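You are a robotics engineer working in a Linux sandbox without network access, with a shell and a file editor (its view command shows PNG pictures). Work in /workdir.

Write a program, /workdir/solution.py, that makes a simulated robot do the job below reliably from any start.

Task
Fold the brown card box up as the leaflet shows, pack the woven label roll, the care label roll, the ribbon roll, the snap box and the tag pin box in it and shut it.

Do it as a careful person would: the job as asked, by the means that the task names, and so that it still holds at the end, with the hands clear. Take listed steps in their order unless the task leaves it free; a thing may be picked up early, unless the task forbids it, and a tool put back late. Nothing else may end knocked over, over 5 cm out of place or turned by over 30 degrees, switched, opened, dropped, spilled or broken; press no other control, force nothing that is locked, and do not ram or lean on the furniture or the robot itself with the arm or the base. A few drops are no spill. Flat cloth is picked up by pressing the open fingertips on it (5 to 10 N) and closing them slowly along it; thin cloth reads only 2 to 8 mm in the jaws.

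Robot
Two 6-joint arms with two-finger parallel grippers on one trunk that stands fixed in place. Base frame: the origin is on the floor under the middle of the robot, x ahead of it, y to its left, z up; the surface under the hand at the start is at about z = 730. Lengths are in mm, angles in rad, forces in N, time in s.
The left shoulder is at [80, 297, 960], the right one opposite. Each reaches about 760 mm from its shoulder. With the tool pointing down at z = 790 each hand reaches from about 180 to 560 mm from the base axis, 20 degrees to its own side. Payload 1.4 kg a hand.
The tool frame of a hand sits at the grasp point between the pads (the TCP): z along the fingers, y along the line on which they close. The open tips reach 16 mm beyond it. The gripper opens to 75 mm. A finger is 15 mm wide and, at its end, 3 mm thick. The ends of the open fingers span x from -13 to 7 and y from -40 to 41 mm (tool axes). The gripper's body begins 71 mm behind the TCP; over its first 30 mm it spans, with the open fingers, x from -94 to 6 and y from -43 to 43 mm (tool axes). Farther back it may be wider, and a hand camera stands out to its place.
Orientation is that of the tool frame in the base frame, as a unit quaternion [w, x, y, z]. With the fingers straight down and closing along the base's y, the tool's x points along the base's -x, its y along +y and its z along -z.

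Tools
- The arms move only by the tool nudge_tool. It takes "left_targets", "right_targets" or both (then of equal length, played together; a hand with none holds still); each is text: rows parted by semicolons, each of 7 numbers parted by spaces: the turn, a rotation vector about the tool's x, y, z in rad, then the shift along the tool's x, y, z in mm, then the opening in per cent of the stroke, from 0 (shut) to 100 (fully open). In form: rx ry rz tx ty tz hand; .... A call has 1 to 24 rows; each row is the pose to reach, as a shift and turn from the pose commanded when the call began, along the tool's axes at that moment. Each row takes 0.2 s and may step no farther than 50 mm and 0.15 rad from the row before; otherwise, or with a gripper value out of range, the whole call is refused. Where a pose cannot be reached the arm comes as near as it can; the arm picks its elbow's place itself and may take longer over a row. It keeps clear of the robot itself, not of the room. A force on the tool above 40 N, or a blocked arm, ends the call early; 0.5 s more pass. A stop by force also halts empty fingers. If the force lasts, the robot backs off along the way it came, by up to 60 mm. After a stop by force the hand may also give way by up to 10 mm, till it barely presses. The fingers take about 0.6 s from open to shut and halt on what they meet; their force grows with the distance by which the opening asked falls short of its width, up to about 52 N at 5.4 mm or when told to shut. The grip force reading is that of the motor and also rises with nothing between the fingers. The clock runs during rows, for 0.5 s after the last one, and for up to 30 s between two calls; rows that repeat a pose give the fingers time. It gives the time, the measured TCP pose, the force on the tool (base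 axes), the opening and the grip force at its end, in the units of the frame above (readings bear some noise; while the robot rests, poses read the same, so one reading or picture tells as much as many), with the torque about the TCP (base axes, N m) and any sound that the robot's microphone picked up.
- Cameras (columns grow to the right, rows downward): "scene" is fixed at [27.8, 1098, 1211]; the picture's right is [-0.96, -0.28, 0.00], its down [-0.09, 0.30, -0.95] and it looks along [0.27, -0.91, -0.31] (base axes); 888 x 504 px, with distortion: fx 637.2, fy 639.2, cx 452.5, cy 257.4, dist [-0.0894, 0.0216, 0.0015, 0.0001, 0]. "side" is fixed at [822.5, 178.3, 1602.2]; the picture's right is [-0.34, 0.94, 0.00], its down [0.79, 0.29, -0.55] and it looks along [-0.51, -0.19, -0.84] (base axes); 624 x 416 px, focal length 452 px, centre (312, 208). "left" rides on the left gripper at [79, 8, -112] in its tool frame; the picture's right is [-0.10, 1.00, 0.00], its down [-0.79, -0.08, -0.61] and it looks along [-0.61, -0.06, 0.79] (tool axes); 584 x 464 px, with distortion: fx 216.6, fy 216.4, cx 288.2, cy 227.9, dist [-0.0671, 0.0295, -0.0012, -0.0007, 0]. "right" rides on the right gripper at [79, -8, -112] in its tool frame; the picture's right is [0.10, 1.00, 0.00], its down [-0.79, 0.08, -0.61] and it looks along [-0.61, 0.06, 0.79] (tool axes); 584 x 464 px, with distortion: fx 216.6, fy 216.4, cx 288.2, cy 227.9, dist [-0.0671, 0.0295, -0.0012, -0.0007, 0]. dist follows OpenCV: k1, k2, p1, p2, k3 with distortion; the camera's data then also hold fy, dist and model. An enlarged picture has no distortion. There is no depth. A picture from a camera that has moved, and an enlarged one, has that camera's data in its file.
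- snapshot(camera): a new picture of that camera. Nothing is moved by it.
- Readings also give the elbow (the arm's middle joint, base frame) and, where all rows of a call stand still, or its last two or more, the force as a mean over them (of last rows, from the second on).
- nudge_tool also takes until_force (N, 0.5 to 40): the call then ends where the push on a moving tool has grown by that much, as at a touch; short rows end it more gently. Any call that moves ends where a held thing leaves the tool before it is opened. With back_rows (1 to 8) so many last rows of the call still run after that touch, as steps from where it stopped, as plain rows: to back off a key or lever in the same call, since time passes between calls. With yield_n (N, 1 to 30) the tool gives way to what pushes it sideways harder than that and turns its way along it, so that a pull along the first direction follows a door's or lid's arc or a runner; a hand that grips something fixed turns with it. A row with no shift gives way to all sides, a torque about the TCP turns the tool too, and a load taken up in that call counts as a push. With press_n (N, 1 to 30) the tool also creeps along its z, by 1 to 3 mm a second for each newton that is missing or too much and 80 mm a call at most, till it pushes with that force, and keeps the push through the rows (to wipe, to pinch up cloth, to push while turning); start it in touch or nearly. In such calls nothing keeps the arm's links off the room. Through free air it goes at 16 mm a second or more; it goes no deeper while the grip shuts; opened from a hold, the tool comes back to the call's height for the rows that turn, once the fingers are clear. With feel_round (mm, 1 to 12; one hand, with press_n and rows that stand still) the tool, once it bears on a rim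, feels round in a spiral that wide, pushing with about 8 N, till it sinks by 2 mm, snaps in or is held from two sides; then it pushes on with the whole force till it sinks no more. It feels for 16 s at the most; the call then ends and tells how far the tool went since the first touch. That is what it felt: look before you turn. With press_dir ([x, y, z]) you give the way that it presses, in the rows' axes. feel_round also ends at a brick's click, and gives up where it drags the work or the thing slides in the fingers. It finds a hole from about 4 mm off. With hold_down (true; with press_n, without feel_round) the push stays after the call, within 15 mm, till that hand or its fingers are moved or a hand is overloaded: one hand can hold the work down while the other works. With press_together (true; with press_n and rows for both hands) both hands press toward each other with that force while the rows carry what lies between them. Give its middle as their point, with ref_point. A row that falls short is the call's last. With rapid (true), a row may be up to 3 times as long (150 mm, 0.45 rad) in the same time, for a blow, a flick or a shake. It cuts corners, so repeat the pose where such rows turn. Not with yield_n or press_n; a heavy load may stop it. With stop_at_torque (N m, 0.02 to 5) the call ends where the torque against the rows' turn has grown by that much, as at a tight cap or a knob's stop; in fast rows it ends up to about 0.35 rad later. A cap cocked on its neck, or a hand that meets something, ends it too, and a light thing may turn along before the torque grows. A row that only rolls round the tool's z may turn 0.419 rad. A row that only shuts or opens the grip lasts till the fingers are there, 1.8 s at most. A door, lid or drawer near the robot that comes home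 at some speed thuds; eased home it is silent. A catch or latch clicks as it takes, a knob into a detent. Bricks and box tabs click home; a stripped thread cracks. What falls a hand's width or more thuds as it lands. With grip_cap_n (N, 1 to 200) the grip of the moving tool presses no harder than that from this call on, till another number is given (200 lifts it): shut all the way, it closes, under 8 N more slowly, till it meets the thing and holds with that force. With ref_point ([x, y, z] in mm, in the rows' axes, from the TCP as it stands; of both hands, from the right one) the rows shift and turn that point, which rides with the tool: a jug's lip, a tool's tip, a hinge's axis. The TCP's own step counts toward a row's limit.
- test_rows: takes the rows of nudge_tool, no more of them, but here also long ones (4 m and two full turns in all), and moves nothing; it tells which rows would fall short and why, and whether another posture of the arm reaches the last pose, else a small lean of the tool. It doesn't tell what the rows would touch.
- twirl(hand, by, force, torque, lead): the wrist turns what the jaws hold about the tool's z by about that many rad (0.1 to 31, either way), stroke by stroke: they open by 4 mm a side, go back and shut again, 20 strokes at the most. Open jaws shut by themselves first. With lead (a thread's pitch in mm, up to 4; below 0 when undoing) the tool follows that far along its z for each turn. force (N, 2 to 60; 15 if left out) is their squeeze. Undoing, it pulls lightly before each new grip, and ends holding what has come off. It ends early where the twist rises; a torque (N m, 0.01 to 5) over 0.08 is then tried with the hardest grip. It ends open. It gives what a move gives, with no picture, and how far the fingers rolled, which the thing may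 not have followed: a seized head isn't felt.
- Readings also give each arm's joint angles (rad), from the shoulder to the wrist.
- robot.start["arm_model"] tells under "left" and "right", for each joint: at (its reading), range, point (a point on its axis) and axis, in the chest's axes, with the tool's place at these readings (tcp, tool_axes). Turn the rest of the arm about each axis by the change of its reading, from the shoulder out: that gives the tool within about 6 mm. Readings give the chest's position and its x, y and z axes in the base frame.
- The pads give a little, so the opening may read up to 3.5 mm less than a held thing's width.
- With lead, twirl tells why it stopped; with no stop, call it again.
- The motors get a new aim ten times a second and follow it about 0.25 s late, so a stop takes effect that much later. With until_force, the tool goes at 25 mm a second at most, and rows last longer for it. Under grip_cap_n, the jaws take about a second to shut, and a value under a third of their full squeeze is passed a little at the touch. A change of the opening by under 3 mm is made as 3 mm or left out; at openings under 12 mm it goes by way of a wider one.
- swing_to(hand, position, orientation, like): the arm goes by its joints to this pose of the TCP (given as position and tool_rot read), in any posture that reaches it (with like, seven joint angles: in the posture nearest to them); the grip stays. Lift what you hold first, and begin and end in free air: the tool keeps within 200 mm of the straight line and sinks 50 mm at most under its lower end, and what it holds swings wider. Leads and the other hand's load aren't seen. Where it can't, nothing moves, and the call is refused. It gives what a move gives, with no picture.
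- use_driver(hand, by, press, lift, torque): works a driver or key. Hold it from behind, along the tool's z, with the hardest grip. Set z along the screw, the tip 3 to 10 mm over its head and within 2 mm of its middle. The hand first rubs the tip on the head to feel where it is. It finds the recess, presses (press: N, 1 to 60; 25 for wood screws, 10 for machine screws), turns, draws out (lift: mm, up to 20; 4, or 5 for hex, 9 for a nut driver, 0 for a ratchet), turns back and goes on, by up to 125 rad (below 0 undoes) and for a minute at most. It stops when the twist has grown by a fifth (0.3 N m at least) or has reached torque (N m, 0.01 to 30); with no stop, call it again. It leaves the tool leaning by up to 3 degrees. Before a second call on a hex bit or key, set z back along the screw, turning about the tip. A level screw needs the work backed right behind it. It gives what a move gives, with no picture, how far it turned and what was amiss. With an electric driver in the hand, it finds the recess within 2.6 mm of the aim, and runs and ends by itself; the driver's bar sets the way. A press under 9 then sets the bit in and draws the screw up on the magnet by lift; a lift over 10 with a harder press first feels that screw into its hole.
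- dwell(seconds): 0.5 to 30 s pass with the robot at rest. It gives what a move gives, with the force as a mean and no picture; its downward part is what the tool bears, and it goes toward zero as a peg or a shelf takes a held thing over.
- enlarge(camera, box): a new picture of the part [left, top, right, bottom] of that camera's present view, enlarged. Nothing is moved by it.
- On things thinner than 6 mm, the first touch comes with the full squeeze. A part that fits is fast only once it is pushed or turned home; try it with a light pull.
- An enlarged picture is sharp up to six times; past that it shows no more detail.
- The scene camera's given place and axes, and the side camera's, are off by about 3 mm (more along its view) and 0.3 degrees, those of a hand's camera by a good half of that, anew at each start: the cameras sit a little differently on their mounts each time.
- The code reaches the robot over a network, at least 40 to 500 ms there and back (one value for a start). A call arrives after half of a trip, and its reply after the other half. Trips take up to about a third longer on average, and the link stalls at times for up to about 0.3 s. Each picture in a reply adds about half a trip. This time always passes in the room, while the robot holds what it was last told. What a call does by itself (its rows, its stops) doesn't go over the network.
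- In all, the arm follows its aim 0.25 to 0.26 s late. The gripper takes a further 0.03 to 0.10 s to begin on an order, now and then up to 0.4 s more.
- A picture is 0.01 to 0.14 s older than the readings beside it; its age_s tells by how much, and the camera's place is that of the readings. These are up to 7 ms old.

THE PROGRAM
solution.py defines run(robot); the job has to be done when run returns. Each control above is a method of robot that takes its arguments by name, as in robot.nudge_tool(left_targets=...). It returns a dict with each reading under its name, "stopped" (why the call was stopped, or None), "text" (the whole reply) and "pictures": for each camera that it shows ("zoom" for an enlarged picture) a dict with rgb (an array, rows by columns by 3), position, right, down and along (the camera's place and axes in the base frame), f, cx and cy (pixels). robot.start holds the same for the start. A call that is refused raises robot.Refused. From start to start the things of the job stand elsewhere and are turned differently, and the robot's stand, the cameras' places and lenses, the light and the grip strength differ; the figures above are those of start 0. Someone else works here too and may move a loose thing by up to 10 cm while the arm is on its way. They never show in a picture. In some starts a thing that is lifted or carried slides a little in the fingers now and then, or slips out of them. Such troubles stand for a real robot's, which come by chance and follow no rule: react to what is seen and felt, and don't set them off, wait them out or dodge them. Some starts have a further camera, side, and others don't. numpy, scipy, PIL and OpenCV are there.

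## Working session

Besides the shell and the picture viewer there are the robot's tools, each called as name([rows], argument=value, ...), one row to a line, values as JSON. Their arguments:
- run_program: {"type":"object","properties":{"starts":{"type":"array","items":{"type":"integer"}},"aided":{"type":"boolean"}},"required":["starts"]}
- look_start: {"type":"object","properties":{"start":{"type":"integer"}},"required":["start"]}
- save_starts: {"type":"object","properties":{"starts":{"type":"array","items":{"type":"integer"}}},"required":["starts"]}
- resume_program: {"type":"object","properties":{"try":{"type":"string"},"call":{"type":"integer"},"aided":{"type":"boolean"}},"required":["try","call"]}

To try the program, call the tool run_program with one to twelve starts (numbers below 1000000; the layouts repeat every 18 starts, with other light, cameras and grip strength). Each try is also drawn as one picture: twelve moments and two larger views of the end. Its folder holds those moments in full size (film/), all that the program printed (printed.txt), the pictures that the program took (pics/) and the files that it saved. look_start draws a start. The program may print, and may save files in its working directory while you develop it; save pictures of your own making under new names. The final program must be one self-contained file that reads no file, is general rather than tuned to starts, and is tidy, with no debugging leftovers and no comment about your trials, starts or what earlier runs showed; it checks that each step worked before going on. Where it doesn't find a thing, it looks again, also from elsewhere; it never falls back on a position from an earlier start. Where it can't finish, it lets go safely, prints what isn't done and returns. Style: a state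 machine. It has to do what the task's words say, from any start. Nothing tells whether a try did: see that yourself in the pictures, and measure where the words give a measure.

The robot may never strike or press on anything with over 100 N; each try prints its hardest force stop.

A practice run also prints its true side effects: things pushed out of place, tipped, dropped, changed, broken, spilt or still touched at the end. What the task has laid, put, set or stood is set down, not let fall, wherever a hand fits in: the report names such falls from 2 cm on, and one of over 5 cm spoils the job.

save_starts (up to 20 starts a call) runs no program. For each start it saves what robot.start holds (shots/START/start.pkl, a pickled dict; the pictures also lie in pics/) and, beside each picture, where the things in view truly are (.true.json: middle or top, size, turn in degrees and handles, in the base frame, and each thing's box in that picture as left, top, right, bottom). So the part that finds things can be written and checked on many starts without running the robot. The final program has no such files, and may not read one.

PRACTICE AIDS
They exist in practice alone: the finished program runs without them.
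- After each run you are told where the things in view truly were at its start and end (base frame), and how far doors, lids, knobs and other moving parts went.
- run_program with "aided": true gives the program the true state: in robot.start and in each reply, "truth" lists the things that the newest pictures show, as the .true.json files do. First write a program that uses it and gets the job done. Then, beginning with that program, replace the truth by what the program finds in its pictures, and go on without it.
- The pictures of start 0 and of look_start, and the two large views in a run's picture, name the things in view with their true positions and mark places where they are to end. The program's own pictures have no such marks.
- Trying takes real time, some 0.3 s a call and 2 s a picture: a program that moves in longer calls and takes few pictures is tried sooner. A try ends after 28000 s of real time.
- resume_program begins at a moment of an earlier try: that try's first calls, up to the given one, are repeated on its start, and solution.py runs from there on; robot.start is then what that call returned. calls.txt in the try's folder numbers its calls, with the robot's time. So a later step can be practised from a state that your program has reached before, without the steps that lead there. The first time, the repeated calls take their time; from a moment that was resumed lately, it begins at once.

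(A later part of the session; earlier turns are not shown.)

```bash
cd /workdir; cat src/5*
```

```text
"§ Placing the arms"
"# An arm is a set of balls (x, y, z, radius in the tool's frame): two fingers, the gripper with its camera, the wrist and the forearm. GUARDS are the radii that keep one arm's command clear of the other's."
FINGER_BALLS=np.array([(0,0,11,5),(-3,1,0,9),(-8,2,-14,12),(-8,4,-32,14),(-30,4,-28,13),(-8,8,-48,17),(-40,8,-48,18),(-72,8,-52,17)],float)
PALM_BALLS=np.array([*((x,y,-70,20) for x in(-78,-55,-32,-8) for y in(-24,0,24)),*((-44,0,z,30) for z in(-100,-120,-140,-166,-185)),(88,0,-122,18),*((x,0,-122,8) for x in(0,18,36,54,70))],float)
RADII=np.r_[FINGER_BALLS[:,3],FINGER_BALLS[:,3],PALM_BALLS[:,3],[30]*3,[32]*3,25,[32]*9]
GUARDS=RADII+np.r_[[-10]*16,[-5]*3,[-14]*10,-8,2,2,5,-8,[-3]*5,0,0,6,0,3,1,7,[0]*9]
BULK=~np.isin(np.arange(len(RADII)),np.r_[0:5,8:13])
PARKED={hand:solve_arm(hand,tool([290,-MIRROR[hand]*330,960],-UP,[-1,0,0])) for hand in HANDS}
PRESS=22
"# With its elbow straighter than this, an arm goes on flexing for two seconds after its motors have stopped."
STRETCHED=0.8
"# A route through free air gains nothing from more clearance than this."
AMPLE_GAP=12
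Route=namedtuple('Route','path balls gap')
Option=namedtuple('Option','value slack hand choice balls commanded')
def arm_balls(hand,q,width):
    T,points,axes=arm_chain(hand,q);elbow,cuff,wrist=points[2:5];inward=MIRROR[hand]*axes[4]
    finger=FINGER_BALLS[:,:3]+[0,width/2,0]
    return np.vstack([apply(T,np.r_[finger,finger*[1,-1,1],PALM_BALLS[:,:3]]),wrist-np.outer([30,45,65],inward),cuff+np.outer([0,-20,20],axes[3]),(cuff+wrist)/2-40*inward,elbow+np.outer(np.linspace(0,0.9,9),cuff-elbow)])
def trunk_gap(balls): return(np.maximum(balls[...,0]-170,balls[...,2]-875)-RADII).min()
def arm_gap(one,other,radii=RADII):
    n=len(radii);distances=cdist(np.reshape(one,(-1,3)),np.reshape(other,(-1,3)))
    return(distances.reshape(-1,n,len(other),n).min((0,2))-radii[:,None]-radii).min()
def finger_gap(step,points):
    """How far the two wedge-shaped fingers stay from some points."""
    x,y,z=apply(inverse(step.pose),points).T;depth=16-z;y=np.abs(y)-step.width/2
    faces=[-depth,depth-71,x-7,(-x-6-0.85*depth)/1.31,-y,y-np.interp(depth,[0,26,66],[3,6,22])]
    return np.max(faces,0).min(initial=99)
def joint_path(hand,stations,width):
    rows=[]
    for a,b in zip(stations,stations[1:]):
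        distance,angle=apart(forward(hand,a),forward(hand,b))
        n=int(max(np.abs(b-a).max()/0.13,distance/42,angle/0.13))+1
        rows+=[Row(q,np.zeros(6),width) for q in np.linspace(a,b,n+1)[1:]]
    return rows
def pressing(pose,force=PRESS): return Step(pose,0,-force*UP)
class Cell(Rig):
    """The arms with what is known of the work place: the table's bounds, the box and the items."""
    def __init__(self,robot):
        super().__init__(robot)
        self.near_edge=250.0;self.far_bound=800.0;self.right_bound=-560.0;self.left_bound=450.0
        self.items={};self.packed={};self.hold=None;self.variety=0;self.random=np.random.default_rng(0)
    def places(self):
        """Where the items on the table and those in the box are, in the base frame."""
        return{**self.items,**{name:self.belief.box()@local for name,local in self.packed.items()}}
    def is_over_floor(self,place):
        x,y,_=apply(inverse(self.belief.box()),place[:3,3]);return abs(x)<96 and abs(y)<66
    def forget(self,name): self.items.pop(name,None);self.packed.pop(name,None)
    def note(self,name,place):
        self.forget(name)
        if self.is_over_floor(place): self.packed[name]=inverse(self.belief.box())@place;return
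        self.items[name]=place;x,y,_=place[:3,3]
        self.far_bound=max(self.far_bound,x+30);self.right_bound=min(self.right_bound,y-55);self.left_bound=max(self.left_bound,y+45)
    def obstacles(self,changes=(),skip=()):
        """Points on the standing card and on the items' tops."""
        points=[self.belief.standing(changes,[name for name in skip if name in PANELS])]
        for name,place in self.places().items():
            if name not in skip:
                rim=item_outline(name);n=1 if ITEMS[name].is_round else 6
                rim=np.linspace(rim,np.roll(rim,-1,0),n,endpoint=False).reshape(-1,3)
                points.append(apply(raised(place,ITEMS[name].height),np.r_[rim,0.6*rim[::2]]))
        return np.vstack(points)
    def room_gap(self,balls):
        """Behind the items the leaflet leans back, and to their left lie other things, the low ones first."""
        x,y,z=np.moveaxis(balls,-1,0);height=z-TABLE
        behind=self.far_bound+0.3*np.clip(height-40,0,150)-x
        left=np.maximum(self.left_bound-y,height-np.interp(y-self.left_bound,[60,150],[36,66]))
        return min((np.min([behind,left,y-self.right_bound],0)-RADII).min(),trunk_gap(balls)-5)
    def rate(self,hand,steps,obstacles=()):
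        """The least slack, in about mm, over some steps, and the arm's balls as they are and as commanded."""
        slack=25;balls=[];commanded=[]
        for step in steps:
            q=self.belief.motor_angles(hand,step.pose);margin=joint_margin(q)
            if margin<0.03: return -99,None,None
            arm=arm_balls(hand,q,step.width);balls.append(arm);commanded.append(arm)
            slack=min(slack,(margin-0.05)*100,(q[2]-0.56)*64,self.room_gap(arm),(arm[:,2]-RADII-TABLE)[BULK].min()-3)
            if step.force is not None:
                give=load_torques(hand,q,step.wrench())/STIFFNESS;commanded[-1]=arm_balls(hand,q+give,step.width)
                lead=np.linalg.norm(commanded[-1][0]-arm[0])
                slack=min(slack,joint_margin(q+give)*100,trunk_gap(commanded[-1]),(MOST_LEAD+20-lead)/2)
            if len(obstacles): slack=min(slack,1.5*(cdist(arm[BULK],obstacles).min(1)-RADII[BULK]).min())
        return slack,np.array(balls),np.array(commanded)
    def options(self,choices,steps_of,cost_of,obstacles,hands=HANDS,alone=0):
        """Each hand's feasible choices, best first. The other hand is away during the first alone steps."""
        options=[]
        for choice in choices:
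            steps=steps_of(choice)
            for hand in hands:
                slack,balls,commanded=self.rate(hand,steps,obstacles)
                if slack>-12:
                    value=slack+min(slack-4,0)-cost_of(choice)-self.variety*self.random.random()
                    options.append(Option(value,slack,hand,choice,balls[alone:],commanded[alone:]))
        return sorted(options,key=lambda option:-option.value)
    def holders(self,spots,obstacles,counter=np.zeros(3),z=HALF_CARD,sides=(-0.25,0,0.25,0.5),cost_of=lambda spot:0):
        """Options for pressing the box down with shut fingers at one of some spots, as (pose, cost)."""
        def steps_of(choice):
            press=pressing(choice[0]);return[press,press.adding(counter),press.up(65)]
        tips=[(apply(self.belief.box(),[*spot,z]),cost_of(spot)) for spot in spots];options=[]
        for hand in HANDS:
            choices=[(leaning(hand,tip,out,MIRROR[hand]*side,roll),cost+8*out+8*abs(side)+abs(roll)) for(tip,cost),out,side,roll in product(tips,(0,0.25,0.5),sides,(-1.3,-0.65,0,0.65,1.3)) if tip[0]>self.near_edge+10]
            gaps=[finger_gap(pressing(pose),obstacles[obstacles[:,2]>TABLE+z+10]) for pose,_ in choices]
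            choices=[(pose,cost+1.5*max(0,14-gap)) for(pose,cost),gap in zip(choices,gaps) if gap>4]
            options+=self.options(choices,steps_of,lambda choice:choice[1],obstacles,[hand])
        return sorted(options,key=lambda option:-option.value)
    @staticmethod
    def best(options):
        if not options: raise Trouble('no hand can get there')
        return options[0]
    @staticmethod
    def team(workers,helpers):
        """The best worker and helper that keep clear of each other."""
        best=(-np.inf,)
        for worker in workers[:24]:
            for helper in helpers:
                value=worker.value+0.5*helper.value
                if value<=best[0]: break
                if helper.hand==worker.hand: continue
                gap=min(arm_gap(worker.balls,helper.balls)+4,arm_gap(worker.commanded,helper.commanded,GUARDS))
                value-=0.5*max(0,32-gap)+3*max(0,22-gap)
                if gap>10 and value>best[0]: best=(value,worker,helper,gap)
        if len(best)==1: raise Trouble('the hands cannot get there together')
        return best[1:]
    def route(self,hand,path,obstacles):
        """A path with the arm's balls at each row, and the least clearance that they keep on the way."""
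        arm=np.array([arm_balls(hand,row.q,row.width) for row in[self.wanted[hand],*path]])
        way=np.linspace(arm[1:-1],arm[2:],3,endpoint=False).reshape(-1,*arm.shape[1:])
        if len(path)<3: return Route(path,arm,np.inf)
        gaps=self.room_gap(way)+7,(way[...,2]-RADII).min()-TABLE-15,(obstacles.query(way)[0]-RADII).min()-9
        return Route(path,arm,min(gaps))
    def routes(self,hand,goal,obstacles):
        start=self.wanted[hand].q;end=PARKED[hand] if goal is None else self.belief.motor_angles(hand,goal.pose)
        if joint_margin(end)<0: raise Trouble(f'the {hand} hand cannot reach {goal.pose[:3,3].round()}')
        ways=[[]]
        for height in(840,900,970):
            lifted=[solve_arm(hand,raised(T,max(0,height-T[2,3]))) for T in(forward(hand,start),forward(hand,end))]
            ways.append([q for q in lifted if joint_margin(q)>0 and q[2]>0.65])
        ways+=[[PARKED[hand]],ways[-1][:1]+[PARKED[hand]]+ways[-1][1:]]
        for shoulder in np.outer((0.12,0.25,0.4),np.eye(6)[1]): ways+=[[end-shoulder],[start-shoulder,end-shoulder]]
        width=self.wanted[hand].width if goal is None else goal.width
        return[self.route(hand,joint_path(hand,[start,*way,end],width),obstacles) for way in ways]
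    def travel(self,goals):
        """Take hands through free air to their goal steps; None stands for the parking place."""
        self.realign();obstacles=KDTree(self.obstacles());best=(-np.inf,None)
        routes=[self.routes(hand,goals[hand],obstacles) if hand in goals else[self.route(hand,[],obstacles)] for hand in HANDS]
        for pair in sorted(product(*routes),key=lambda pair:max(len(route.path) for route in pair)):
            if min(AMPLE_GAP,*(route.gap for route in pair))<=best[0]: continue
            left,right=(len(route.path) for route in pair);rows=np.arange(1,left+right+1)
            for waits in((0,0),(right*2//3,0),(0,left*2//3)):
                arms=[route.balls[np.clip(rows-wait,0,len(route.path))] for route,wait in zip(pair,waits)]
                gap=min(AMPLE_GAP,*(route.gap for route in pair),*(arm_gap([a],[b])-15 for a,b in zip(*arms)))
                plan={hand:[self.wanted[hand]]*wait+route.path for hand,route,wait in zip(HANDS,pair,waits) if route.path}
                if gap>best[0]: best=(gap,plan)
        self.play(best[1],hold=10*any(row.q[2]<STRETCHED for path in best[1].values() for row in path))
    def creep(self,hand,step,**options):
        """Go to a step in free air and make up for the arm's lag. Returns the shift that this took."""
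        self.move(hand,[step],hold=1,**options)
        shift=frame(p=np.clip(0.8*(step.pose[:3,3]-self.pose(hand)[:3,3]),-8,8))
        self.move(hand,[step._replace(pose=shift@step.pose)],hold=1,**options)
        return shift
    def touch_down(self,hand,step):
        """Set a fingertip gently on the table. Returns how much higher than expected it came to rest."""
        self.move(hand,[step,step.adding(-2.5*UP),step.adding(-5*UP)],20,hold=1)
        return np.clip(self.reached(hand,step)[2]-step.point[2]+0.5,-6,6)
    def let_go(self,hand,height=65):
        """Take a pressing hand's load off, and lift it."""
        pose=self.aim(hand);self.move(hand,[Step(pose,None,-2*UP),Step(raised(pose,8)),Step(raised(pose,height))])
    def braced(self,hand,steps,hold_down,share=0.7,speed=80,hold=0,**options):
        """Move one hand while the other one holds the box down and meets a share of its level push."""
        path=self.line(hand,steps,speed);q=self.belief.motor_angles(OTHER[hand],hold_down.pose)
        brace=[Row(q,hold_down.adding(-share*row.wrench[:3]*[1,1,0]).wrench(),0) for row in path]
        self.play({hand:path,OTHER[hand]:brace},hold,**options)
    def follow(self,hand,stages,tolerance,most,tries=3,speed=40):
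        """Go through stages of steps, correcting the push by the hand's lag. Returns the correction."""
        extra=np.zeros(3)
        def corrected(step):
            force=step.force+extra;level=force[:2]*min(1,most/max(np.hypot(*force[:2]),1e-6))
            return step._replace(force=np.r_[level,np.clip(force[2],-24,10)])
        for stage in stages:
            goal=stage[-1];is_last=stage is stages[-1]
            for attempt in range(tries if is_last else 2):
                self.move(hand,[corrected(step) for step in(stage[-1:] if attempt else stage)],speed)
                lag=goal.point-self.reached(hand,goal);give=compliance(hand,self.joints(hand),goal.point)
                extra=corrected(goal).force-goal.force+0.8*np.linalg.solve(give,np.clip(lag,-18,18))
                if np.linalg.norm(lag)<(tolerance if is_last else 9): break
        return extra
    def withdraw(self):
        """Take all loads off, let go of any card, and draw both hands back and up from where they are."""
        for hand in HANDS:
            self.wanted[hand]=self.wanted[hand]._replace(q=np.clip(self.joints(hand),JOINT_LOW+0.01,JOINT_HIGH-0.01))
        with suppress(Trouble): self.move_both({hand:[Step(self.aim(hand))] for hand in HANDS},hold=1)
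        for hand in sorted(HANDS,key=lambda hand:-self.pose(hand)[2,3]):
            here=Step(self.aim(hand));keeps=self.hold and self.hold.hand==hand
            if here.pose[2,3]>TABLE+(80 if keeps else 200): continue
            if not keeps and self.opening(hand)>self.wanted[hand].width+1.5: here=here._replace(width=min(OPEN,self.opening(hand)+16))
            for way in([here.back(30),here.back(30).up(60)],[here.up(70)],[here.back(60)])[int(bool(keeps)):]:
                with suppress(Trouble): self.move(hand,[here]*3+way,60);break
        self.realign()
    def settle_on(self,pictures,turn=0.6,least=0.55,ignored=()):
        """Fit the box in fresh pictures, searching the table if it has moved. Returns the matching share."""
        belief=self.belief;belief.loosen('box',[3,3,0.02]);belief.expect('lift',0,belief.part('lift',belief.prior))
        for name in('back','lid'): belief.loosen(name,1.5*(belief.angle('back')>10))
        before=belief.copy();fits=[(belief.fit(pictures,least=0,ignored=ignored),belief.copy())]
        if fits[0][0]<0.7:
            belief.restore(before)
            for guess in(belief.locate(pictures,turn)[0],belief.part('box')):
                belief.restore(before);belief.expect('box',guess,[12,12,0.07])
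                fits.append((belief.fit(pictures,(26,18,12,8,5,4,3),0,ignored=ignored),belief.copy()))
                if fits[-1][0]>=0.7: break
        share,fitted=max(fits,key=lambda fit:fit[0]);belief.restore(fitted if share>=0.8 else before)
        if least<=share<0.8:
            "# A poor match tells roughly how the box lies, but nothing about the robot."
            for block in('box','creases'): belief.mean[belief.index[block]]=belief.part(block,fitted[0])
        return share
    def look(self,*hands):
        """Check the box's pose with hovering hands' cameras just before they go down."""
        before=self.belief.box();self.play({hand:[self.wanted[hand]] for hand in hands})
        pictures=[self.snapshot(hand) for hand in hands]
        if all(self.settle_on(pictures,ignored=ignored)<0.55 for ignored in((),CARRIED['back'])): raise Trouble('the box does not look as expected')
        distance,angle=apart(before,self.belief.box())
        if distance>14 or angle>0.08: raise Moved('the box has moved')
    def approach(self,hand,first,hold_down=None,height=60):
        """Hover over a first step and over the spot to hold down, and look. Returns that spot, corrected."""
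        before=self.belief.box();helper=None if hold_down is None else hold_down.up(65)
        self.travel({hand:first.up(height),OTHER[hand]:helper});self.look(hand)
        return hold_down and hold_down._replace(pose=self.belief.box()@inverse(before)@hold_down.pose)
    def descend(self,hand,steps,hold_down,counter=np.zeros(3)):
        """The worker goes to its steps while the helper comes down and presses."""
        down=[hold_down.up(3),hold_down.slack(),hold_down.adding(counter)]
        self.move_both({hand:steps,OTHER[hand]:down},75,hold=1)
    def viewpoint(self,hand,tip,lean):
        """A pose to look from, with the fingers leaning ahead (a tangent) by lean or as much as they must."""
        for ahead in np.arange(lean,1.3,0.1):
            pose=tool(tip,[ahead,0,-1],[-1,0,0]);q=self.belief.motor_angles(hand,pose)
            if joint_margin(q)>0.06 and q[2]>0.7: break
        return Step(pose,0)
    def watch(self,middle,height=300):
        """Pictures by both hands from above a point."""
        height=max(height,self.obstacles()[:,2].max(initial=0)-TABLE+165);goals={}
        for hand in HANDS:
            x,y=np.clip(middle[0],330,450),np.clip(middle[1],-150,150)-MIRROR[hand]*125
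            goals[hand]=self.viewpoint(hand,[x+38,y,TABLE+height-134],-0.1)
        return self.pictures_from(goals)
    def pictures_from(self,goals):
        self.travel(goals);hands=[hand for hand in goals if goals[hand]];self.play({hand:[self.wanted[hand]] for hand in hands})
        return[self.snapshot(hand) for hand in hands]
    def calibrate(self):
        """View the flat blank in several postures, which tells how the joints' readings are off."""
        belief=self.belief;x,y,_=belief.part('box');fitted=Counter()
        def learn(pictures):
            belief.loosen('box',[1,1,0.005]);fitted.update(picture.camera for picture in pictures if belief.align(picture))
        learn(self.watch([x,y]))
        for hand in HANDS:
            m=MIRROR[hand];middle=np.array([np.clip(x,340,420),-m*np.clip(-m*y,0,220),TABLE])
            for shift,out,side,roll in(((0,-60*m,120),0,0,0.7*m),((60,-20*m,85),0.4,0.3*m,0),((0,10*m,80),0.2,-0.3*m,-0.8*m)):
                step=Step(leaning(hand,middle+shift,out,side,-roll),0)
                if self.rate(hand,[step])[0]>0: learn(self.pictures_from({hand:step,OTHER[hand]:None}))
        return all(fitted[hand]>=2 for hand in HANDS)
    def observe(self,*creases):
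        """Look at the box from above and measure some creases."""
        belief=self.belief;spot=np.mean([belief.crease(name)[:3,3] for name in creases]+[belief.box()[:3,3]],0)
        if creases:
            frames=panel_frames(belief.angles())
            nearest=min(apply(belief.box()@frames[name],outline_of(name))[:,0].min() for name in creases)
            spot[0]=min(nearest+45,belief.part('box')[0]+25)
        for height,nearer,least in((300,0,0.8),(350,30,0.55)):
            pictures=self.watch(spot-[nearer,0,0],height)
            if self.measure(pictures,creases,least): return pictures
        raise Trouble('the box was not recognised')
    def measure(self,pictures,creases,least):
        """Find the box's pose from its known panels and scan the creases, then refine all of it."""
        belief=self.belief;creases=[name for name in CREASES if name in creases];before=belief.copy()
        for ignored,spread in(([i for name in creases for i in CARRIED[name]],1.5),((),4))*bool(creases):
            self.settle_on(pictures,least=0.35,ignored=ignored);belief.scan(pictures,creases)
            found=belief.mean;belief.restore(before)
            for block in('box',*creases): belief.expect(block,belief.part(block,found),[5,5,0.03] if block=='box' else spread)
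            if belief.fit(pictures,(13,8,5,4,3),0.85)>=0.85: return True
        if self.settle_on(pictures)>=least: return True
        belief.restore(before)
        return False
```

```bash
cd /workdir; cat src/6*
```

```text
"§ Folding"
"# A grip says where along a crease a hand works, how it leans along the crease (a tangent), which of its two possible rolls it has, and how far it tilts to get under a panel's edge."
Grip=namedtuple('Grip','station lean roll tilt',defaults=[0])
"# For a panel that is prised off the table: its depth, the moment that folds it (N mm), and the places along its crease to work at."
Leaf=namedtuple('Leaf','depth moment stations')
LEAVES={'right side':Leaf(45.2,250,(-25,0,25)),'left side':Leaf(45.2,250,(-25,0,25)),'right wing':Leaf(36.5,195,(0,13,26)),'left wing':Leaf(36.5,195,(0,-13,-26)),'flap':Leaf(36.7,230,(-55,-25,0,25,55))}
LEANS=(-0.3,-0.15,0,0.15,0.3)
def grips(stations,leans=LEANS,tilts=(0,)): return[Grip(*values) for values in product(stations,leans,(1,-1),tilts)]
def grip_cost(grip): return 80*grip.lean**2+abs(grip.station)/15
def finger(crease,grip,x,z,force=None,width=0,tilt=0,outer=False):
    """The step that puts one fingertip's inner edge at (x, z) in a crease's frame, pushing with force (x, z).

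    The finger is the one nearer to the parent panel's middle, or else the outer one.
    """
    along=unit([tilt,grip.lean,-1]);closing=unit(np.array([1,0,0])-along*along[0])
    edge=np.array([x,grip.station,z+6*abs(grip.lean)]);centre=edge+closing*width/2*(-1 if outer else 1)
    pose=crease@axes_frame(grip.roll*closing,along,centre-16*along)
    force=None if force is None else crease[:3,:3]@[force[0],0,force[1]]
    return Step(pose,width,force,apply(crease,[x,grip.station,z]))
def astride(crease,grip,angle,depth,width,offset=0):
    """The step with the jaws astride a panel that stands at an angle, the TCP at depth from its crease."""
    c,s=cos_sin(angle);normal=np.array([-s,0,c])
    centre=depth*np.array([c,0,s])+[0,grip.station,0]+offset*normal
    return Step(crease@axes_frame(grip.roll*normal,-unit([c,grip.lean,s]),centre),width)
LAG=np.array([7,7,0.05])
def slide_box(cell,goal):
    """Slide and turn the box towards a pose, with one fingertip pressed on each of its ends."""
    belief=cell.belief;flat=belief.angle('front')<4
    fronts=product((-55,0,55),(-140,) if flat else(-20,15));backs=product((-45,0,45),(165,200))
    ends=[(list(fronts),9 if flat else 6),(list(backs),9 if flat else 12)]
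    def way(choice,start,end,n):
        spot,hand,out,side,force=choice;poses=np.linspace(start,end,n)
        return[pressing(leaning(hand,apply(box_frame(pose),[*spot,HALF_CARD]),out,MIRROR[hand]*side),force) for pose in poses]
    def key_steps(choice):
        steps=way(choice,start,end,2);return steps+[steps[0].up(60)]
    start=belief.part('box');change=np.r_[goal[:2]-start[:2],wrap(goal[2]-start[2])];obstacles=belief.standing()
    change+=np.clip(change/3,-LAG,LAG)
    for part in(1,0.6,0.3):
        end=start+part*change;options=[[],[]]
        for found,(spots,force) in zip(options,ends):
            spots=[spot for spot in spots if min(apply(box_frame(pose),[*spot,0])[0] for pose in(start,end))>cell.near_edge+10]
            for hand in HANDS:
                choices=[c for c in product(spots,[hand],(0,0.25,0.5),(0,0.25),[force]) if cell.rate(hand,key_steps(c)[::2],obstacles)[0]>3]
                found+=cell.options(choices,key_steps,lambda c:abs(c[0][0])/10+(10*c[2]+5*c[3])-abs(c[0][1])/10,(),[hand])
            found.sort(key=lambda option:-option.value)
        if all(found and found[0].slack>5 for found in options): break
    choices={option.hand:option.choice for option in cell.team(*options)[:2]}
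    cell.travel({hand:key_steps(choice)[-1] for hand,choice in choices.items()});cell.look(*HANDS)
    start=belief.part('box');n=int(max(np.hypot(*(end-start)[:2])/14,abs(end-start)[2]/0.06))+3
    ways={hand:way(choice,start,end,n) for hand,choice in choices.items()};drag={}
    cell.move_both({hand:[steps[0].up(10),steps[0].slack(),steps[0]] for hand,steps in ways.items()},hold=1)
    for hand,steps in ways.items():
        run=tip_of(steps[-1].pose)-tip_of(steps[0].pose);drag[hand]=0.42*choices[hand][-1]*run/max(np.linalg.norm(run),25)
    cell.move_both({hand:[step.adding(drag[hand]) for step in steps[1:]] for hand,steps in ways.items()},150,hold=1)
    for _ in range(3):
        lags={hand:(tip_of(ways[hand][-1].pose)-tip_of(cell.pose(hand)))[:2] for hand in HANDS}
        if max(map(np.linalg.norm,lags.values()))<9: break
        for hand in HANDS:
            give=compliance(hand,cell.joints(hand),tip_of(cell.pose(hand)))[:2,:2]
            drag[hand][:2]+=0.8*np.linalg.solve(give,lags[hand])
            drag[hand]*=min(1,0.7*choices[hand][-1]/np.linalg.norm(drag[hand]))
        cell.move_both({hand:[ways[hand][-1].adding(drag[hand])] for hand in HANDS},hold=1)
    release={}
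    for hand in HANDS:
        pose=raised(cell.pose(hand),ways[hand][-1].pose[2,3]-cell.pose(hand)[2,3]);press=pressing(pose,choices[hand][-1])
        cell.wanted[hand]=cell.wanted[hand]._replace(q=belief.motor_angles(hand,pose))
        release[hand]=[press,press,press.slack(),press.up(10),press.up(65)]
    cell.move_both(release);belief.expect('box',end-np.clip((end-start)/4,-LAG,LAG),LAG)
def tow_box(cell,goal):
    """Take the locked front wall by its faces, and draw the box to a pose."""
    belief=cell.belief;wall=inverse(belief.box())@belief.crease('front');start=belief.part('box')
    def at(grip,pose,width): return astride(box_frame(pose)@wall,grip,90,41,width,3)
    def key_steps(grip): return[step for pose in(start,goal) for step in(at(grip,pose,34),at(grip,pose,34).up(50))]
    goal=np.r_[goal[:2],start[2]+wrap(goal[2]-start[2])];choices=grips((-30,0,30),(-0.5,-0.25,0,0.25,0.5))
    plan=cell.best(cell.options(choices,key_steps,lambda grip:30*grip.lean**2+abs(grip.station)/10,np.zeros((0,3))))
    hand,grip=plan.hand,plan.choice
    cell.approach(hand,at(grip,start,34),height=50);start=belief.part('box')
    cell.move(hand,[at(grip,start,34)],hold=1);cell.move(hand,[at(grip,start,0)],hold=5,grip_cap_n=20)
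    if cell.opening(hand)<3: raise Trouble('the front wall was missed')
    cell.move(hand,[at(grip,pose,0) for pose in np.linspace(start,goal,4)[1:]],70,0.3)
    end=at(grip,goal,34);end=end._replace(pose=cell.creep(hand,end._replace(width=0))@end.pose)
    cell.move(hand,[end]*4+[end.up(60)]);belief.expect('box',goal,LAG)
def prise(cell,name):
    """Break a flat panel's crease: one finger stands on its parent, the other lifts the panel's edge."""
    belief=cell.belief;crease=belief.crease(name);depth,_,stations=LEAVES[name]
    inset=min(25,66-depth);pinch=13 if name in SIDES else 15 if name in WINGS else 18;pivot=11
    def stand(grip,tilt,width,jaws,press=0,share=0,z=HALF_CARD):
        step=finger(crease,grip,-inset,z,(-min(4,pinch/4) if press and not jaws else 0,-press),width,np.tan(np.radians(tilt)))
        point=apply(crease,[share*width-inset,grip.station+6*np.sign(grip.lean),0])
        return step._replace(width=jaws,point=point)
    def key_steps(grip): return[stand(grip,-2,OPEN,OPEN,PRESS,0.2),stand(grip,12,62,62,PRESS),stand(grip,-2,OPEN,OPEN,z=55)]
    choices=grips(stations+(-48,48)*(name in SIDES),(-0.25,-0.15,-0.07,0,0.07,0.15,0.25))
    plan=cell.best(cell.options(choices,key_steps,lambda grip:abs(grip.station)/15+90*abs(grip.lean),cell.obstacles()))
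    hand,grip=plan.hand,plan.choice;level=-2.6-cell.variety*cell.random.uniform(0,0.15)
    cell.approach(hand,stand(grip,level,OPEN,OPEN),height=55);crease=belief.crease(name)
    crease=cell.creep(hand,stand(grip,level,OPEN,OPEN,z=10))@crease
    cell.move(hand,[stand(grip,level,OPEN,OPEN),stand(grip,level,OPEN,OPEN,6,0.4)],40,hold=1)
    crease=belief.crease(name);cell.move(hand,[stand(grip,level,OPEN,OPEN,PRESS,0.4)],40,hold=1)
    held=False
    for again in(True,False):
        cell.move(hand,[stand(grip,level,inset+depth,0,PRESS,0.45)],40,hold=4,grip_cap_n=9)
        cell.move(hand,[stand(grip,level,inset+depth,0,PRESS,0.2)],40,hold=1,grip_cap_n=pinch)
        caught=cell.opening(hand);inset=float(np.clip(caught-depth,15,38))
        rock=[stand(grip,tilt,caught-tilt/4,0,PRESS) for tilt in np.linspace(level,pivot,5)[1:]]
        cell.move(hand,rock,60,0.4,hold=2);holds=cell.opening(hand)>max(depth+3,caught-10);held|=holds
        opened=rock[-1]._replace(width=OPEN,force=0.9*rock[-1].force)
        if not(again and holds and inset<OPEN-depth-7): break
        cell.move(hand,[opened,stand(grip,pivot,OPEN,OPEN,PRESS),stand(grip,level,OPEN,OPEN,PRESS,0.4)],40,0.2,hold=1)
    away=[opened,opened._replace(force=opened.force/2),stand(grip,pivot,OPEN,OPEN,5),stand(grip,pivot,OPEN,OPEN,z=10),stand(grip,0,OPEN,OPEN,z=60)]
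    cell.move(hand,away,90,0.4);belief.expect(name,7*held,5)
    return held
def bend(cell,name,final):
    """Push a prised panel over to an angle, or flat on its parent, while the other hand holds the box."""
    belief=cell.belief;crease=belief.crease(name);depth,moment,stations=LEAVES[name]
    bite=7.5 if name in SIDES else 10;reach=depth-bite;first=max(0,belief.angle(name));width=OPEN if first<40 else 50;flatten=final>150
    def at(grip,x,z,force=None):
        return finger(crease,grip,x,z,force,width,-np.interp(x/depth,[0.4,0.9],[0.12,grip.tilt]),outer=True)
    def heave(grip,angle):
        """While the panel is low, it is friction on its edge that takes it up."""
        c,s=cos_sin(angle);push=np.interp(angle,[15,35],[1.6,1.2]);lift=(min(1,(angle-first+2)/14)-push*s)/c
        return at(grip,depth*c,low+depth*(s-cos_sin(first)[1]),moment/depth*np.array([-push,lift]))
    def arc(grip,angle):
        m=moment*(1 if first<25 else np.clip((angle-first+15)/(0.67*first+25),0.1,1));c,s=cos_sin(angle)
        if angle<90:
            push=m*np.interp(angle,[10,50,78,90],[1.45/depth,1/depth,0.8/depth,0.8/reach])
            return at(grip,depth*c+HALF_CARD*s,min(depth*s-min(bite,9),reach),(-push,0.3*m/depth*c))
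        push=m/reach*np.interp(angle,[90,120,150],[0.82,0.7,0.3])
        return at(grip,reach*c+HALF_CARD*s,reach*s-HALF_CARD*c,(-push,m/reach*c))
    def angle_at(point):
        x,_,z=apply(inverse(crease),point)
        return np.degrees(np.arccos(min(1,(x-1.2)/depth)) if x>1.2 else np.arctan2(max(z,1),x)+HALF_CARD/reach)
    def flat(grip,angle=165,force=24,slant=14):
        c,s=cos_sin(slant);return arc(grip,angle).slack().adding(force*(1 if name in SIDES else 0.8)*crease[:3,:3]@[-s,0,-c])
    def key_steps(grip):
        return[heave(grip,first) if first<25 else at(grip,outside,low,(-7,0)),arc(grip,100),at(grip,10,85),flat(grip) if flatten else arc(grip,final+25)]
    c,s=cos_sin(first);outside,low=max(0,depth*c)+9,-HALF_CARD if first<25 else min(depth*s-bite-2,reach-1)
    moving=[NAMES[i] for i in CARRIED[name]];obstacles=cell.obstacles(skip=moving)
    choices=grips(stations,tilts=(0.12,0.2) if first<25 else(0.12,))
    workers=cell.options(choices,key_steps,lambda grip:grip_cost(grip)-25*grip.tilt,obstacles)
    if name=='flap': spots={(x,y):(170-y)/2 for x in(-55,-30,0,30,55) for y in(130,150,170)}
    else:
        sideways={-50:0,50:0,**({-85:12,85:12} if name in SIDES else{})}
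        spots={tuple(apply(inverse(belief.box())@crease,[-x,y,0])[:2]):cost for x in(95,130,165) for y,cost in sideways.items()}
    helpers=cell.holders(spots,obstacles,moment/depth*crease[:3,0],cost_of=spots.get)
    worker,helper,_=cell.team(workers,helpers);hand,grip=worker.hand,worker.choice
    hold_down=cell.approach(hand,at(grip,outside,low),pressing(helper.choice[0]));crease=belief.crease(name)
    cell.descend(hand,[at(grip,outside,low+8*(first<25))],hold_down);run_up=[]
    if first<25:
        crease=raised(crease,cell.touch_down(hand,at(grip,outside,low)))
        shove=[at(grip,outside-9,low,(-part*moment/depth,-2.5)) for part in(0.5,1,1.6,1.6)]
        cell.braced(hand,shove[:2],hold_down,speed=30);run_up=shove[2:]+[heave(grip,angle) for angle in np.arange(first,36,2.5)]
    target=min(final,122 if name in SIDES else 145);angle=swing(cell,hand,hold_down,crease,run_up,lambda angle:arc(grip,angle),angle_at,max(first,35),target)
    away=[at(grip,0,depth+8 if angle>110 else reach),at(grip,30,depth+5),at(grip,30,85)]
    if flatten and angle>target-15:
        presses=[flat(grip,133,8,40)]*(name in SIDES)+[flat(grip,143,12,27),flat(grip,150,23,21),flat(grip,165,24,13)]
        cell.braced(hand,presses,hold_down,speed=12,hold=5);angle=168
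        away=[at(grip,-reach,6),at(grip,-0.6*reach,reach)]+away
    cell.braced(hand,away,hold_down);cell.let_go(OTHER[hand])
    belief.expect(name,max(first,sprung_back(angle)),6)
def sprung_back(angle): return 0.6*(angle-10)
def swing(cell,hand,hold_down,crease,run_up,arc,angle_at,angle,final):
    """Swing a panel along an arc, pushing the harder the more it lags. Returns the angle that it reached."""
    extra=np.zeros(2);goal=angle
    def directions(angle):
        c,s=cos_sin(max(angle,75));return crease[:3,:3]@np.array([[-s,c],[0,0],[c,s]])
    for _ in range(int((final-angle)/20)+7):
        previous,goal=goal,min(final,max(angle+20,goal-5))
        way=np.linspace(max(min(previous,goal),angle),goal,4)[1:]
        cell.braced(hand,run_up+[arc(a).adding(directions(a)@extra) for a in way],hold_down,speed=60);run_up=[]
        step=arc(goal);point=cell.reached(hand,step);angle=angle_at(point)
        if angle>final-7: break
        axes=directions((angle+goal)/2);give=axes.T@compliance(hand,cell.joints(hand),point)@axes
        change=np.linalg.solve(give,axes.T@(step.point-point))*[1,0.5*(angle>35)]
        extra=np.clip(extra+change,[-6,-2.5],[6,2.5])
    return angle
"# Points on the shut fingers, from the middle of their tips."
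SHUT_FINGERS=np.array([(6-t*(12+0.85*d),y*(1.5+0.14*d),-d) for d in range(0,57,8) for t in(0,0.25,0.5,0.75,1) for y in(1,-1)])
def fold_ear(cell,name,final):
    """Sweep an ear of a standing side inwards with shut fingers, lifting it over the floor's edge."""
    belief=cell.belief;crease=belief.crease(name);depth=58 if 'front' in name else 52;reach=depth-11
    sx,sy=(1 if 'right' in name else -1),(-1 if 'front' in name else 1)
    upright=belief.crease(name,{PANELS[name].parent:90});first=belief.angle(name)
    def contact(choice,angle,crease):
        """Rotation and tip of the hand, the ear's normal, how the push would tip the side, and its lever."""
        R=rot_z(choice[1]*np.radians(angle)*sx*sy)@choice[0];c,s=cos_sin(angle)
        outward,normal=crease[:3,:3]@[c,0,s],crease[:3,:3]@[-s,0,c];up=np.sign(crease[2,1])*crease[:3,1]
        points=SHUT_FINGERS@R.T;lever,lead,height=reach+points@outward,points@normal,11+points@up
        touching=(lever<depth+2)&(height<46-np.maximum(0,lever-depth+20)/2)
        front=lead[touching].max();touching&=lead>front-0.7
        tip=crease[:3,3]+reach*outward-12*up-normal*(front+HALF_CARD);tip[2]=max(tip[2],TABLE+11)
        return R,tip,normal,c*(height/np.maximum(lever,5))[touching].max(),lever[touching].min()
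    def at(choice,angle,force=0,gap=0):
        R,tip,normal=contact(choice,angle,crease)[:3];lift=np.interp(angle,[45,100,115,150],[0,1,1,0])*UP
        tip=tip-gap*normal+14*lift
< truncated lines 195-243 >
...e);return at(grip,(span-1)*c+2*s,0.9*(span-1)*s-4,(-lift*(1.7-0.6*s),0.3*lift*c))
    def key_steps(grip): return[at(grip,span,0,(-7,0)),arc(grip,90) if fully else chord(grip,25,shove),at(grip,span+8,60)]
    hand,grip,hold_down=plan_front(cell,key_steps,(30,45),4)
    hold_down=cell.approach(hand,at(grip,span+9,0),hold_down);crease=belief.crease('front')
    cell.descend(hand,[at(grip,span+9,8)],hold_down);crease=raised(crease,cell.touch_down(hand,at(grip,span+9,-HALF_CARD)))
    cell.braced(hand,[at(grip,span,-HALF_CARD,(-5,-2.5))],hold_down,0.8,30,hold=1)
    if fully:
        cell.move(hand,[arc(grip,angle) for angle in range(6,61,3)],60)
        cell.follow(hand,[[arc(grip,angle) for angle in angles] for angles in((68,76,84),(88,92))],5,14);cell.stay(hand,5)
        cell.move(hand,[arc(grip,75),at(grip,55,72),at(grip,85,70),at(grip,85,125)],100)
    else:
        way=[chord(grip,angle,shove) for angle in[*np.linspace(2,25,13)]+[25]*5]
        cell.move(hand,[at(grip,span,0,(-shove,-1))]*3+way+[chord(grip,25,8)],60)
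        cell.move(hand,[chord(grip,17,6),chord(grip,8,3),at(grip,span+12,8),at(grip,span+14,60)])
    cell.let_go(OTHER[hand])
    for name in FRONT_WALL: belief.expect(name,48 if fully and name=='front' else 1,5 if fully else 2)
    for name in SIDES+EARS[:2]: belief.loosen(name,3*fully)
def front_point(angles,depth,offset=0):
    """A point (x, z) at some depth on the inner wall, and that wall's normal."""
    c,s=cos_sin(np.cumsum(angles));normal=np.array([-s[2],c[2]])
    return np.array([45,6.7,depth])@np.c_[c,s]-offset*normal,normal
LOCKED=dict(zip(FRONT_WALL+SIDES+EARS[:2],(89.4,88,91,90,90,89.6,89.6)))
def roll_front(cell):
    """Raise the front wall, roll the inner wall down behind it with one finger, and pinch the two together.

    Leaning the pinch inwards then drives the inner finger down, and with it the tabs into their slots.
    """
    belief=cell.belief;crease=belief.crease('front');front,top,inner=(belief.angle(name) for name in FRONT_WALL)
    def at(grip,z,force=None,width=52,tilt=0,x=2.5):
        """The outer finger is at x, the inner one at height z."""
        return finger(crease,grip,x-width/np.hypot(1,tilt),z,force,width,-tilt)
    def pinch(grip,z,width,down=0,lean=0.08): return at(grip,z,(0,-down),max(width,9),-lean)._replace(width=width)
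    def on_inner(grip,angles,force):
        (x,z),normal=front_point(angles,33,2);return finger(crease,grip,x,z,force*normal,52,-0.55)
    def way_up(grip):
        if front>80: return[at(grip,26,None,40,x=12)]
        if top+inner>50: return[at(grip,58,(push,0),tilt=0.55,x=x) for x,push in((85,0),(32,0),(2.5,-4))]
        start=np.array([front,0.8*(top+inner),0.2*(top+inner)]);upright=np.r_[91,start[1:]+[10,6]]
        way=[*np.linspace(start,upright,6),*np.linspace(upright,(91,62,12),4)[1:]]
        return[on_inner(grip,start-[14,0,0],0)]+[on_inner(grip,angles,min(4.5,1.5+i/2)) for i,angles in enumerate(way)]
    def near_top(grip,z,down,width=26): return at(grip,z,(-3,-down),width,0.55)
    def key_steps(grip):
        way=way_up(grip);return[way[0],way[-1],near_top(grip,45,23),pinch(grip,16,12,15,0.3),way[0].up(45)]
    hand,grip,hold_down=plan_front(cell,key_steps,(20,38),3)
    hold_down=cell.approach(hand,way_up(grip)[0],hold_down,45);crease=belief.crease('front')
    cell.descend(hand,way_up(grip)[:1],hold_down,3*crease[:3,0])
    if front<=80:
        "# A press close to the wall top bends the first of its creases. That set later draws the tabs down."
        cell.clicks=0;cell.follow(hand,[way_up(grip)[1:]],5,7,2,60);cell.move(hand,[near_top(grip,54,7,38)],40,grip_cap_n=55)
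        for down in(11,15,19,23):
            step=near_top(grip,45,down);cell.move(hand,[step],40,hold=4)
            if cell.reached(hand,step)[2]<step.point[2]-3: break
        cell.stay(hand,10)
    cell.move(OTHER[hand],[pressing(hold_down.pose,12)]);down=3*(front<=80)
    def close_to(width):
        """Close the pinch by a step, pressing the harder the more it lags. Returns that lag."""
        nonlocal down
        step=pinch(grip,np.interp(width,[17,38],[14,25]),width,down)
        cell.move(hand,[step],30,hold=2,grip_cap_n=55);lag=(cell.reached(hand,step)-step.point)[2]
        down=np.clip(down+0.2*lag,0,9)
        return lag
    if close_to(26)>16 and front<=80:
        "# The inner wall rests on ears that stick out. A press nearer to its edge sweeps them back."
        cell.move(hand,[at(grip,50,(-3,0),width,0.3) for width in(26,44,44)],40);down=5
        for width in(42,37,32,26): close_to(width)
    for width in(21,16,11,3): close_to(width)
    z=np.clip(tip_of(cell.pose(hand))[2]-crease[2,3],8,25)
    for lean in(0.2,0.3,0.38):
        cell.move(hand,[pinch(grip,z,3,15,lean)],hold=2)
        if cell.clicks>1: break
    opened=pinch(grip,z,9,0,lean)._replace(width=30);cell.move(hand,[pinch(grip,z,3,4,lean)],hold=1)
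    cell.move(hand,[opened]*3+[at(grip,z+5,None,26,x=10),at(grip,80,None,26,x=10)]);cell.let_go(OTHER[hand])
    for name,angle in LOCKED.items():
        if cell.clicks or name in FRONT_WALL: belief.expect(name,angle,4)
def seat_front(cell):
    """Press on the rolled front wall with the fingertips across it, so that its tabs are fully home."""
    for name,angle in LOCKED.items(): cell.belief.expect(name,angle,0.7)
    def seat(choice):
        crease=cell.belief.crease('front');station,lean,roll=choice
        return pressing(tool(apply(crease,[-4,station,47]),lean*crease[:3,1]-UP,roll*crease[:3,0]),25)
    def key_steps(choice): return[seat(choice),seat(choice).up(45)]
    choices=product((-25,0,25),(-0.2,0,0.2),(1,-1))
    plan=cell.best(cell.options(choices,key_steps,lambda c:abs(c[0])/10+20*abs(c[1]),cell.obstacles(skip=FRONT_WALL)))
    hand=plan.hand;cell.approach(hand,seat(plan.choice),height=45);press=seat(plan.choice)
    press=press._replace(pose=cell.creep(hand,press.up(7))@press.pose)
    cell.move(hand,[press._replace(force=press.force*part) for part in(0,0.25,0.5,0.75,1)],hold=8);cell.let_go(hand)
def lift_back(cell):
    """Lift the lid by a wing, so that the back wall's crease takes a set."""
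    belief=cell.belief;highest=54
    def at(choice,angle,width=0):
        name,tilt,roll=choice;lid=min(0.55*angle,4);axes=belief.crease('back')[:3,:3]
        centre=apply(belief.crease(name,{'back':angle,'lid':lid}),[0,0,24])
        c,s=cos_sin(tilt+0.36*(angle+lid));pose=axes_frame(roll*axes[:,1],axes@[s,0,-c],centre)
        c,s=cos_sin(angle+lid-15)
        return Step(pose,width,4.2*min(1,angle/12)*axes@[-s,0,c],centre)
    def key_steps(choice): return[at(choice,0,30),at(choice,highest,30),at(choice,0,30).up(50)]
    workers=[]
    for name in WINGS:
        later=belief.standing({'back':highest,'lid':8},[name])
        found=cell.options(product([name],(-15,0,10),(1,-1)),key_steps,lambda choice:abs(choice[1])/5,cell.obstacles(skip=[name]))
        workers+=[option for option in found if cell.rate(option.hand,key_steps(option.choice)[1:2],later)[0]>0]
    helpers=cell.holders(product((-55,-30,0,30,55),(-25,5)),cell.obstacles())
    worker,helper,_=cell.team(sorted(workers,key=lambda option:-option.value),helpers);hand,choice=worker.hand,worker.choice
    hold_down=cell.approach(hand,at(choice,0,34),pressing(helper.choice[0]),55)
    cell.descend(hand,[at(choice,0,34)],hold_down);cell.move(hand,[at(choice,0)],hold=3,grip_cap_n=18)
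    cell.move(hand,[at(choice,angle) for angle in np.linspace(4,highest,15)],hold=2)
    rest=at(choice,sprung_back(highest),34).slack()
    cell.move(hand,[at(choice,0.75*highest),rest._replace(width=0),rest,rest,rest,rest.back(45)]);cell.let_go(OTHER[hand])
    belief.expect('back',27,6);belief.expect('lid',0,3);belief.expect(choice[0],90,3)
def press_lid(cell):
    """Press a lid home whose flap and wings are inside."""
    belief=cell.belief;height=apply(belief.crease('flap'),[-20,0,-HALF_CARD])[2]-TABLE-HALF_CARD
    plan=cell.best(cell.holders(product((-20,0,20),(-40,)),cell.obstacles(),z=height));hand=plan.hand
    over=pressing(plan.choice[0]);cell.approach(hand,over,height=50);home=pressing(raised(over.pose,46.6-height),18)
    cell.move(hand,[over.up(3),home.slack(),home],40,hold=4);cell.let_go(hand)
    for name,angle in(('back',88),('lid',92),('flap',87)): belief.expect(name,angle,2)
def lid_point(back,lid,depth,offset=HALF_CARD):
    """A point (x, z) at some depth on the lid's outside in the back crease's frame, and the lid's normal."""
    c,s=cos_sin(back+lid);normal=np.array([-s,c])
    return 45.1*np.array(cos_sin(back))+depth*np.array([c,s])-offset*normal,normal
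"# The flap is bent this far so that its edge passes behind the front wall."
TUCKED=117
class Lid:
    """The steps with which one hand pushes the lid over and the other one tucks in its flap."""
    def __init__(self,cell):
        self.cell=cell;self.back,self.lid,self.flap=(cell.belief.angle(name) for name in('back','lid','flap'))
        self.bowed=self.lid+0.7*(15+0.67*self.lid)*(self.lid<25);self.is_down=self.back+self.lid>145
    def push(self,grip,back,lid,moment,gap=0,more=(0,0)):
        """On the lid's outside; past upright the jaws open, so that the rear finger backs the back wall."""
        crease=self.cell.belief.crease('back')
        if back+lid<75:
            (x,z),normal=lid_point(back,lid,123);force=moment/123*unit(normal*[1,0.5])*(1+0.8*normal[1])
            return finger(crease,grip,x+gap-1,z-27,force,0,-0.35)
        over=np.clip((back+lid-100)/27,0,1);depth=100-30*over;(x,z),normal=lid_point(back,lid,depth)
        force=moment/depth*(normal-[0,0.45*abs(normal[0])*over])*[1-0.4*over,1]+more
        return finger(crease,grip,x+gap+3,z,force,OPEN*over,-0.35-0.23*over)
    def rise(self,grip):
        angles=np.linspace(self.back,90,int((90-self.back)/4)+2);shares=np.minimum(1,(angles-self.back+6)/(0.67*self.back+15))
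        return[self.push(grip,back,self.lid+share*(self.bowed-self.lid),300*share) for back,share in zip(angles,shares)]
    def tuck(self,grip,lid,flap,gap=0):
        c,s=cos_sin(90+lid+flap);normal=np.array([-s,c])
        x,z=lid_point(90,lid,123,0)[0]+24*np.array([c,s])-(HALF_CARD+gap)*normal
        force=7*np.clip((flap-self.flap+8)/(0.67*self.flap+18),0,1)*(gap==0)
        return finger(self.cell.belief.crease('back'),grip,x-3,max(z,49),force*normal,0,0.45)
    def hold_down(self,grip,force=20):
        """On top of the front wall, leaning away from the lid."""
        return finger(self.cell.belief.crease('back'),grip,-129.5,46.5,(0,-force),0,0.55)
    def take_up(self,shutting):
        """Plan both hands, hover, look and come down. Returns the pushing hand and both grips."""
        cell=self.cell;counter=5*cell.belief.crease('back')[:3,0]
        def pushes(grip):
            steps=[self.push(grip,self.back,self.lid,0,12),self.push(grip,90,self.bowed,300)]
            return[self.push(grip,90,88,370,0,(0,-12)),self.push(grip,90,37,370)]*shutting+steps
        def ready(grip): return self.tuck(grip,66,self.flap,30) if self.is_down else self.hold_down(grip)
        def helps(grip):
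            steps=[self.tuck(grip,66,self.flap,14),self.tuck(grip,68,TUCKED),self.tuck(grip,77,TUCKED)]
            return[ready(grip).adding(counter)]+steps*shutting
        leans=(-0.3,0,0.3);swept=cell.obstacles({'back':91,'lid':66 if shutting else 15},FRONT_WALL+('flap',))
        workers=cell.options(grips((-60,-30,0,30,60),leans),pushes,grip_cost,cell.obstacles(skip=COVER),alone=int(shutting))
        worker,helper,_=cell.team(workers,cell.options(grips((-40,-20,0,20,40),leans),helps,grip_cost,swept))
        hand,grip,hold=worker.hand,worker.choice,helper.choice
        cell.travel({hand:self.push(grip,self.back,self.lid,0,25).up(70),OTHER[hand]:ready(hold).up(55)});cell.look(*HANDS)
        cell.descend(hand,[self.push(grip,self.back,self.lid,0,gap).up(8*self.is_down) for gap in(20,4)],ready(hold))
        if not self.is_down: cell.braced(hand,self.rise(grip),self.hold_down(hold),1.8)
        return hand,grip,hold
    def raise_back(self):
        """Stand the back wall up. It leans out again until the lid holds it."""
        cell=self.cell;hand,grip,hold=self.take_up(False);cell.stay(hand,5)
        clear=self.push(grip,44,8,0,22)
        cell.braced(hand,[self.push(grip,70,8,150),self.push(grip,50,6,0),clear,clear.up(70)],self.hold_down(hold),1.8,100)
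        cell.let_go(OTHER[hand]);cell.belief.expect('back',46,4);cell.belief.expect('lid',1,3)
    def shut(self):
        """Push the lid over, bend its flap in behind the front wall, and press it home."""
        cell=self.cell;belief=cell.belief;hand,grip,hold=self.take_up(True);helper=OTHER[hand]
        for first,last,share,press in((self.bowed,30,1.2,20),(max(34,self.bowed),50,1,15)):
            if first<last:
                way=[self.push(grip,90,lid,345) for lid in np.linspace(first,last,6)]
                cell.braced(hand,way,self.hold_down(hold,press),share,60)
        if not self.is_down:
            cell.move(helper,[self.hold_down(hold,2),self.hold_down(hold).up(8),self.tuck(hold,66,self.flap,30)])
        inward=belief.crease('back')[:3,0];ways={hand:-UP,helper:inward};extra=dict.fromkeys(HANDS,0)
        def steer(lids,flaps,tries,moment=320):
            """Both hands go on together, and each makes up for its lag."""
            for attempt in range(tries):
                steps={hand:[self.push(grip,90,lid,moment).adding(-extra[hand]*UP) for lid in lids]}
                if flaps:
                    steps[helper]=[self.tuck(hold,*angles).adding(extra[helper]*inward) for angles in zip(lids,flaps)]
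                    steps[hand]=[push.adding(-0.8*(tuck.force@inward)*inward) for push,tuck in zip(*steps.values())]
                cell.move_both({side:way[-1:] if attempt else way for side,way in steps.items()},50,hold=1)
                lags={side:(way[-1].point-cell.reached(side,way[-1]))@ways[side] for side,way in steps.items()}
                if max(map(abs,lags.values()))<2.5: break
                for side,lag in lags.items(): extra[side]=np.clip(extra[side]+np.clip(0.3*lag,-2.5,2.5),-5,6)
        if not self.is_down:
            steer((54,58,62,66),None,3);belief.expect('back',90.5,1);belief.expect('lid',66,4)
            cell.settle_on([cell.snapshot(helper)],0.2)
            cell.move(helper,[self.tuck(hold,66,self.flap,gap) for gap in(14,3)],60)
            steer([66]*4,[*np.linspace(self.flap,100,4)],2);steer((67,68),(110,TUCKED),3)
        else: steer((69,69,69),(85,100,TUCKED),5,0)
        steer((74,77,79),[TUCKED]*3,2)
        away=[self.tuck(hold,79,95,8),self.tuck(hold,75,90,20),self.tuck(hold,75,90,40).up(40)]
        pushes=[self.push(grip,90,lid,340,0,(0,-down)) for lid,down in((80,1),(84,4),(91,9))]
        cell.move_both({helper:away,hand:pushes},50,hold=5)
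        free=Step(frame(p=4*belief.crease('back')[:3,0])@cell.aim(hand))
        cell.move(hand,[free,free.back(20),free.back(90)],50)
        for name,angle in(('back',88),('lid',92),('flap',87)): belief.expect(name,angle,2)
```

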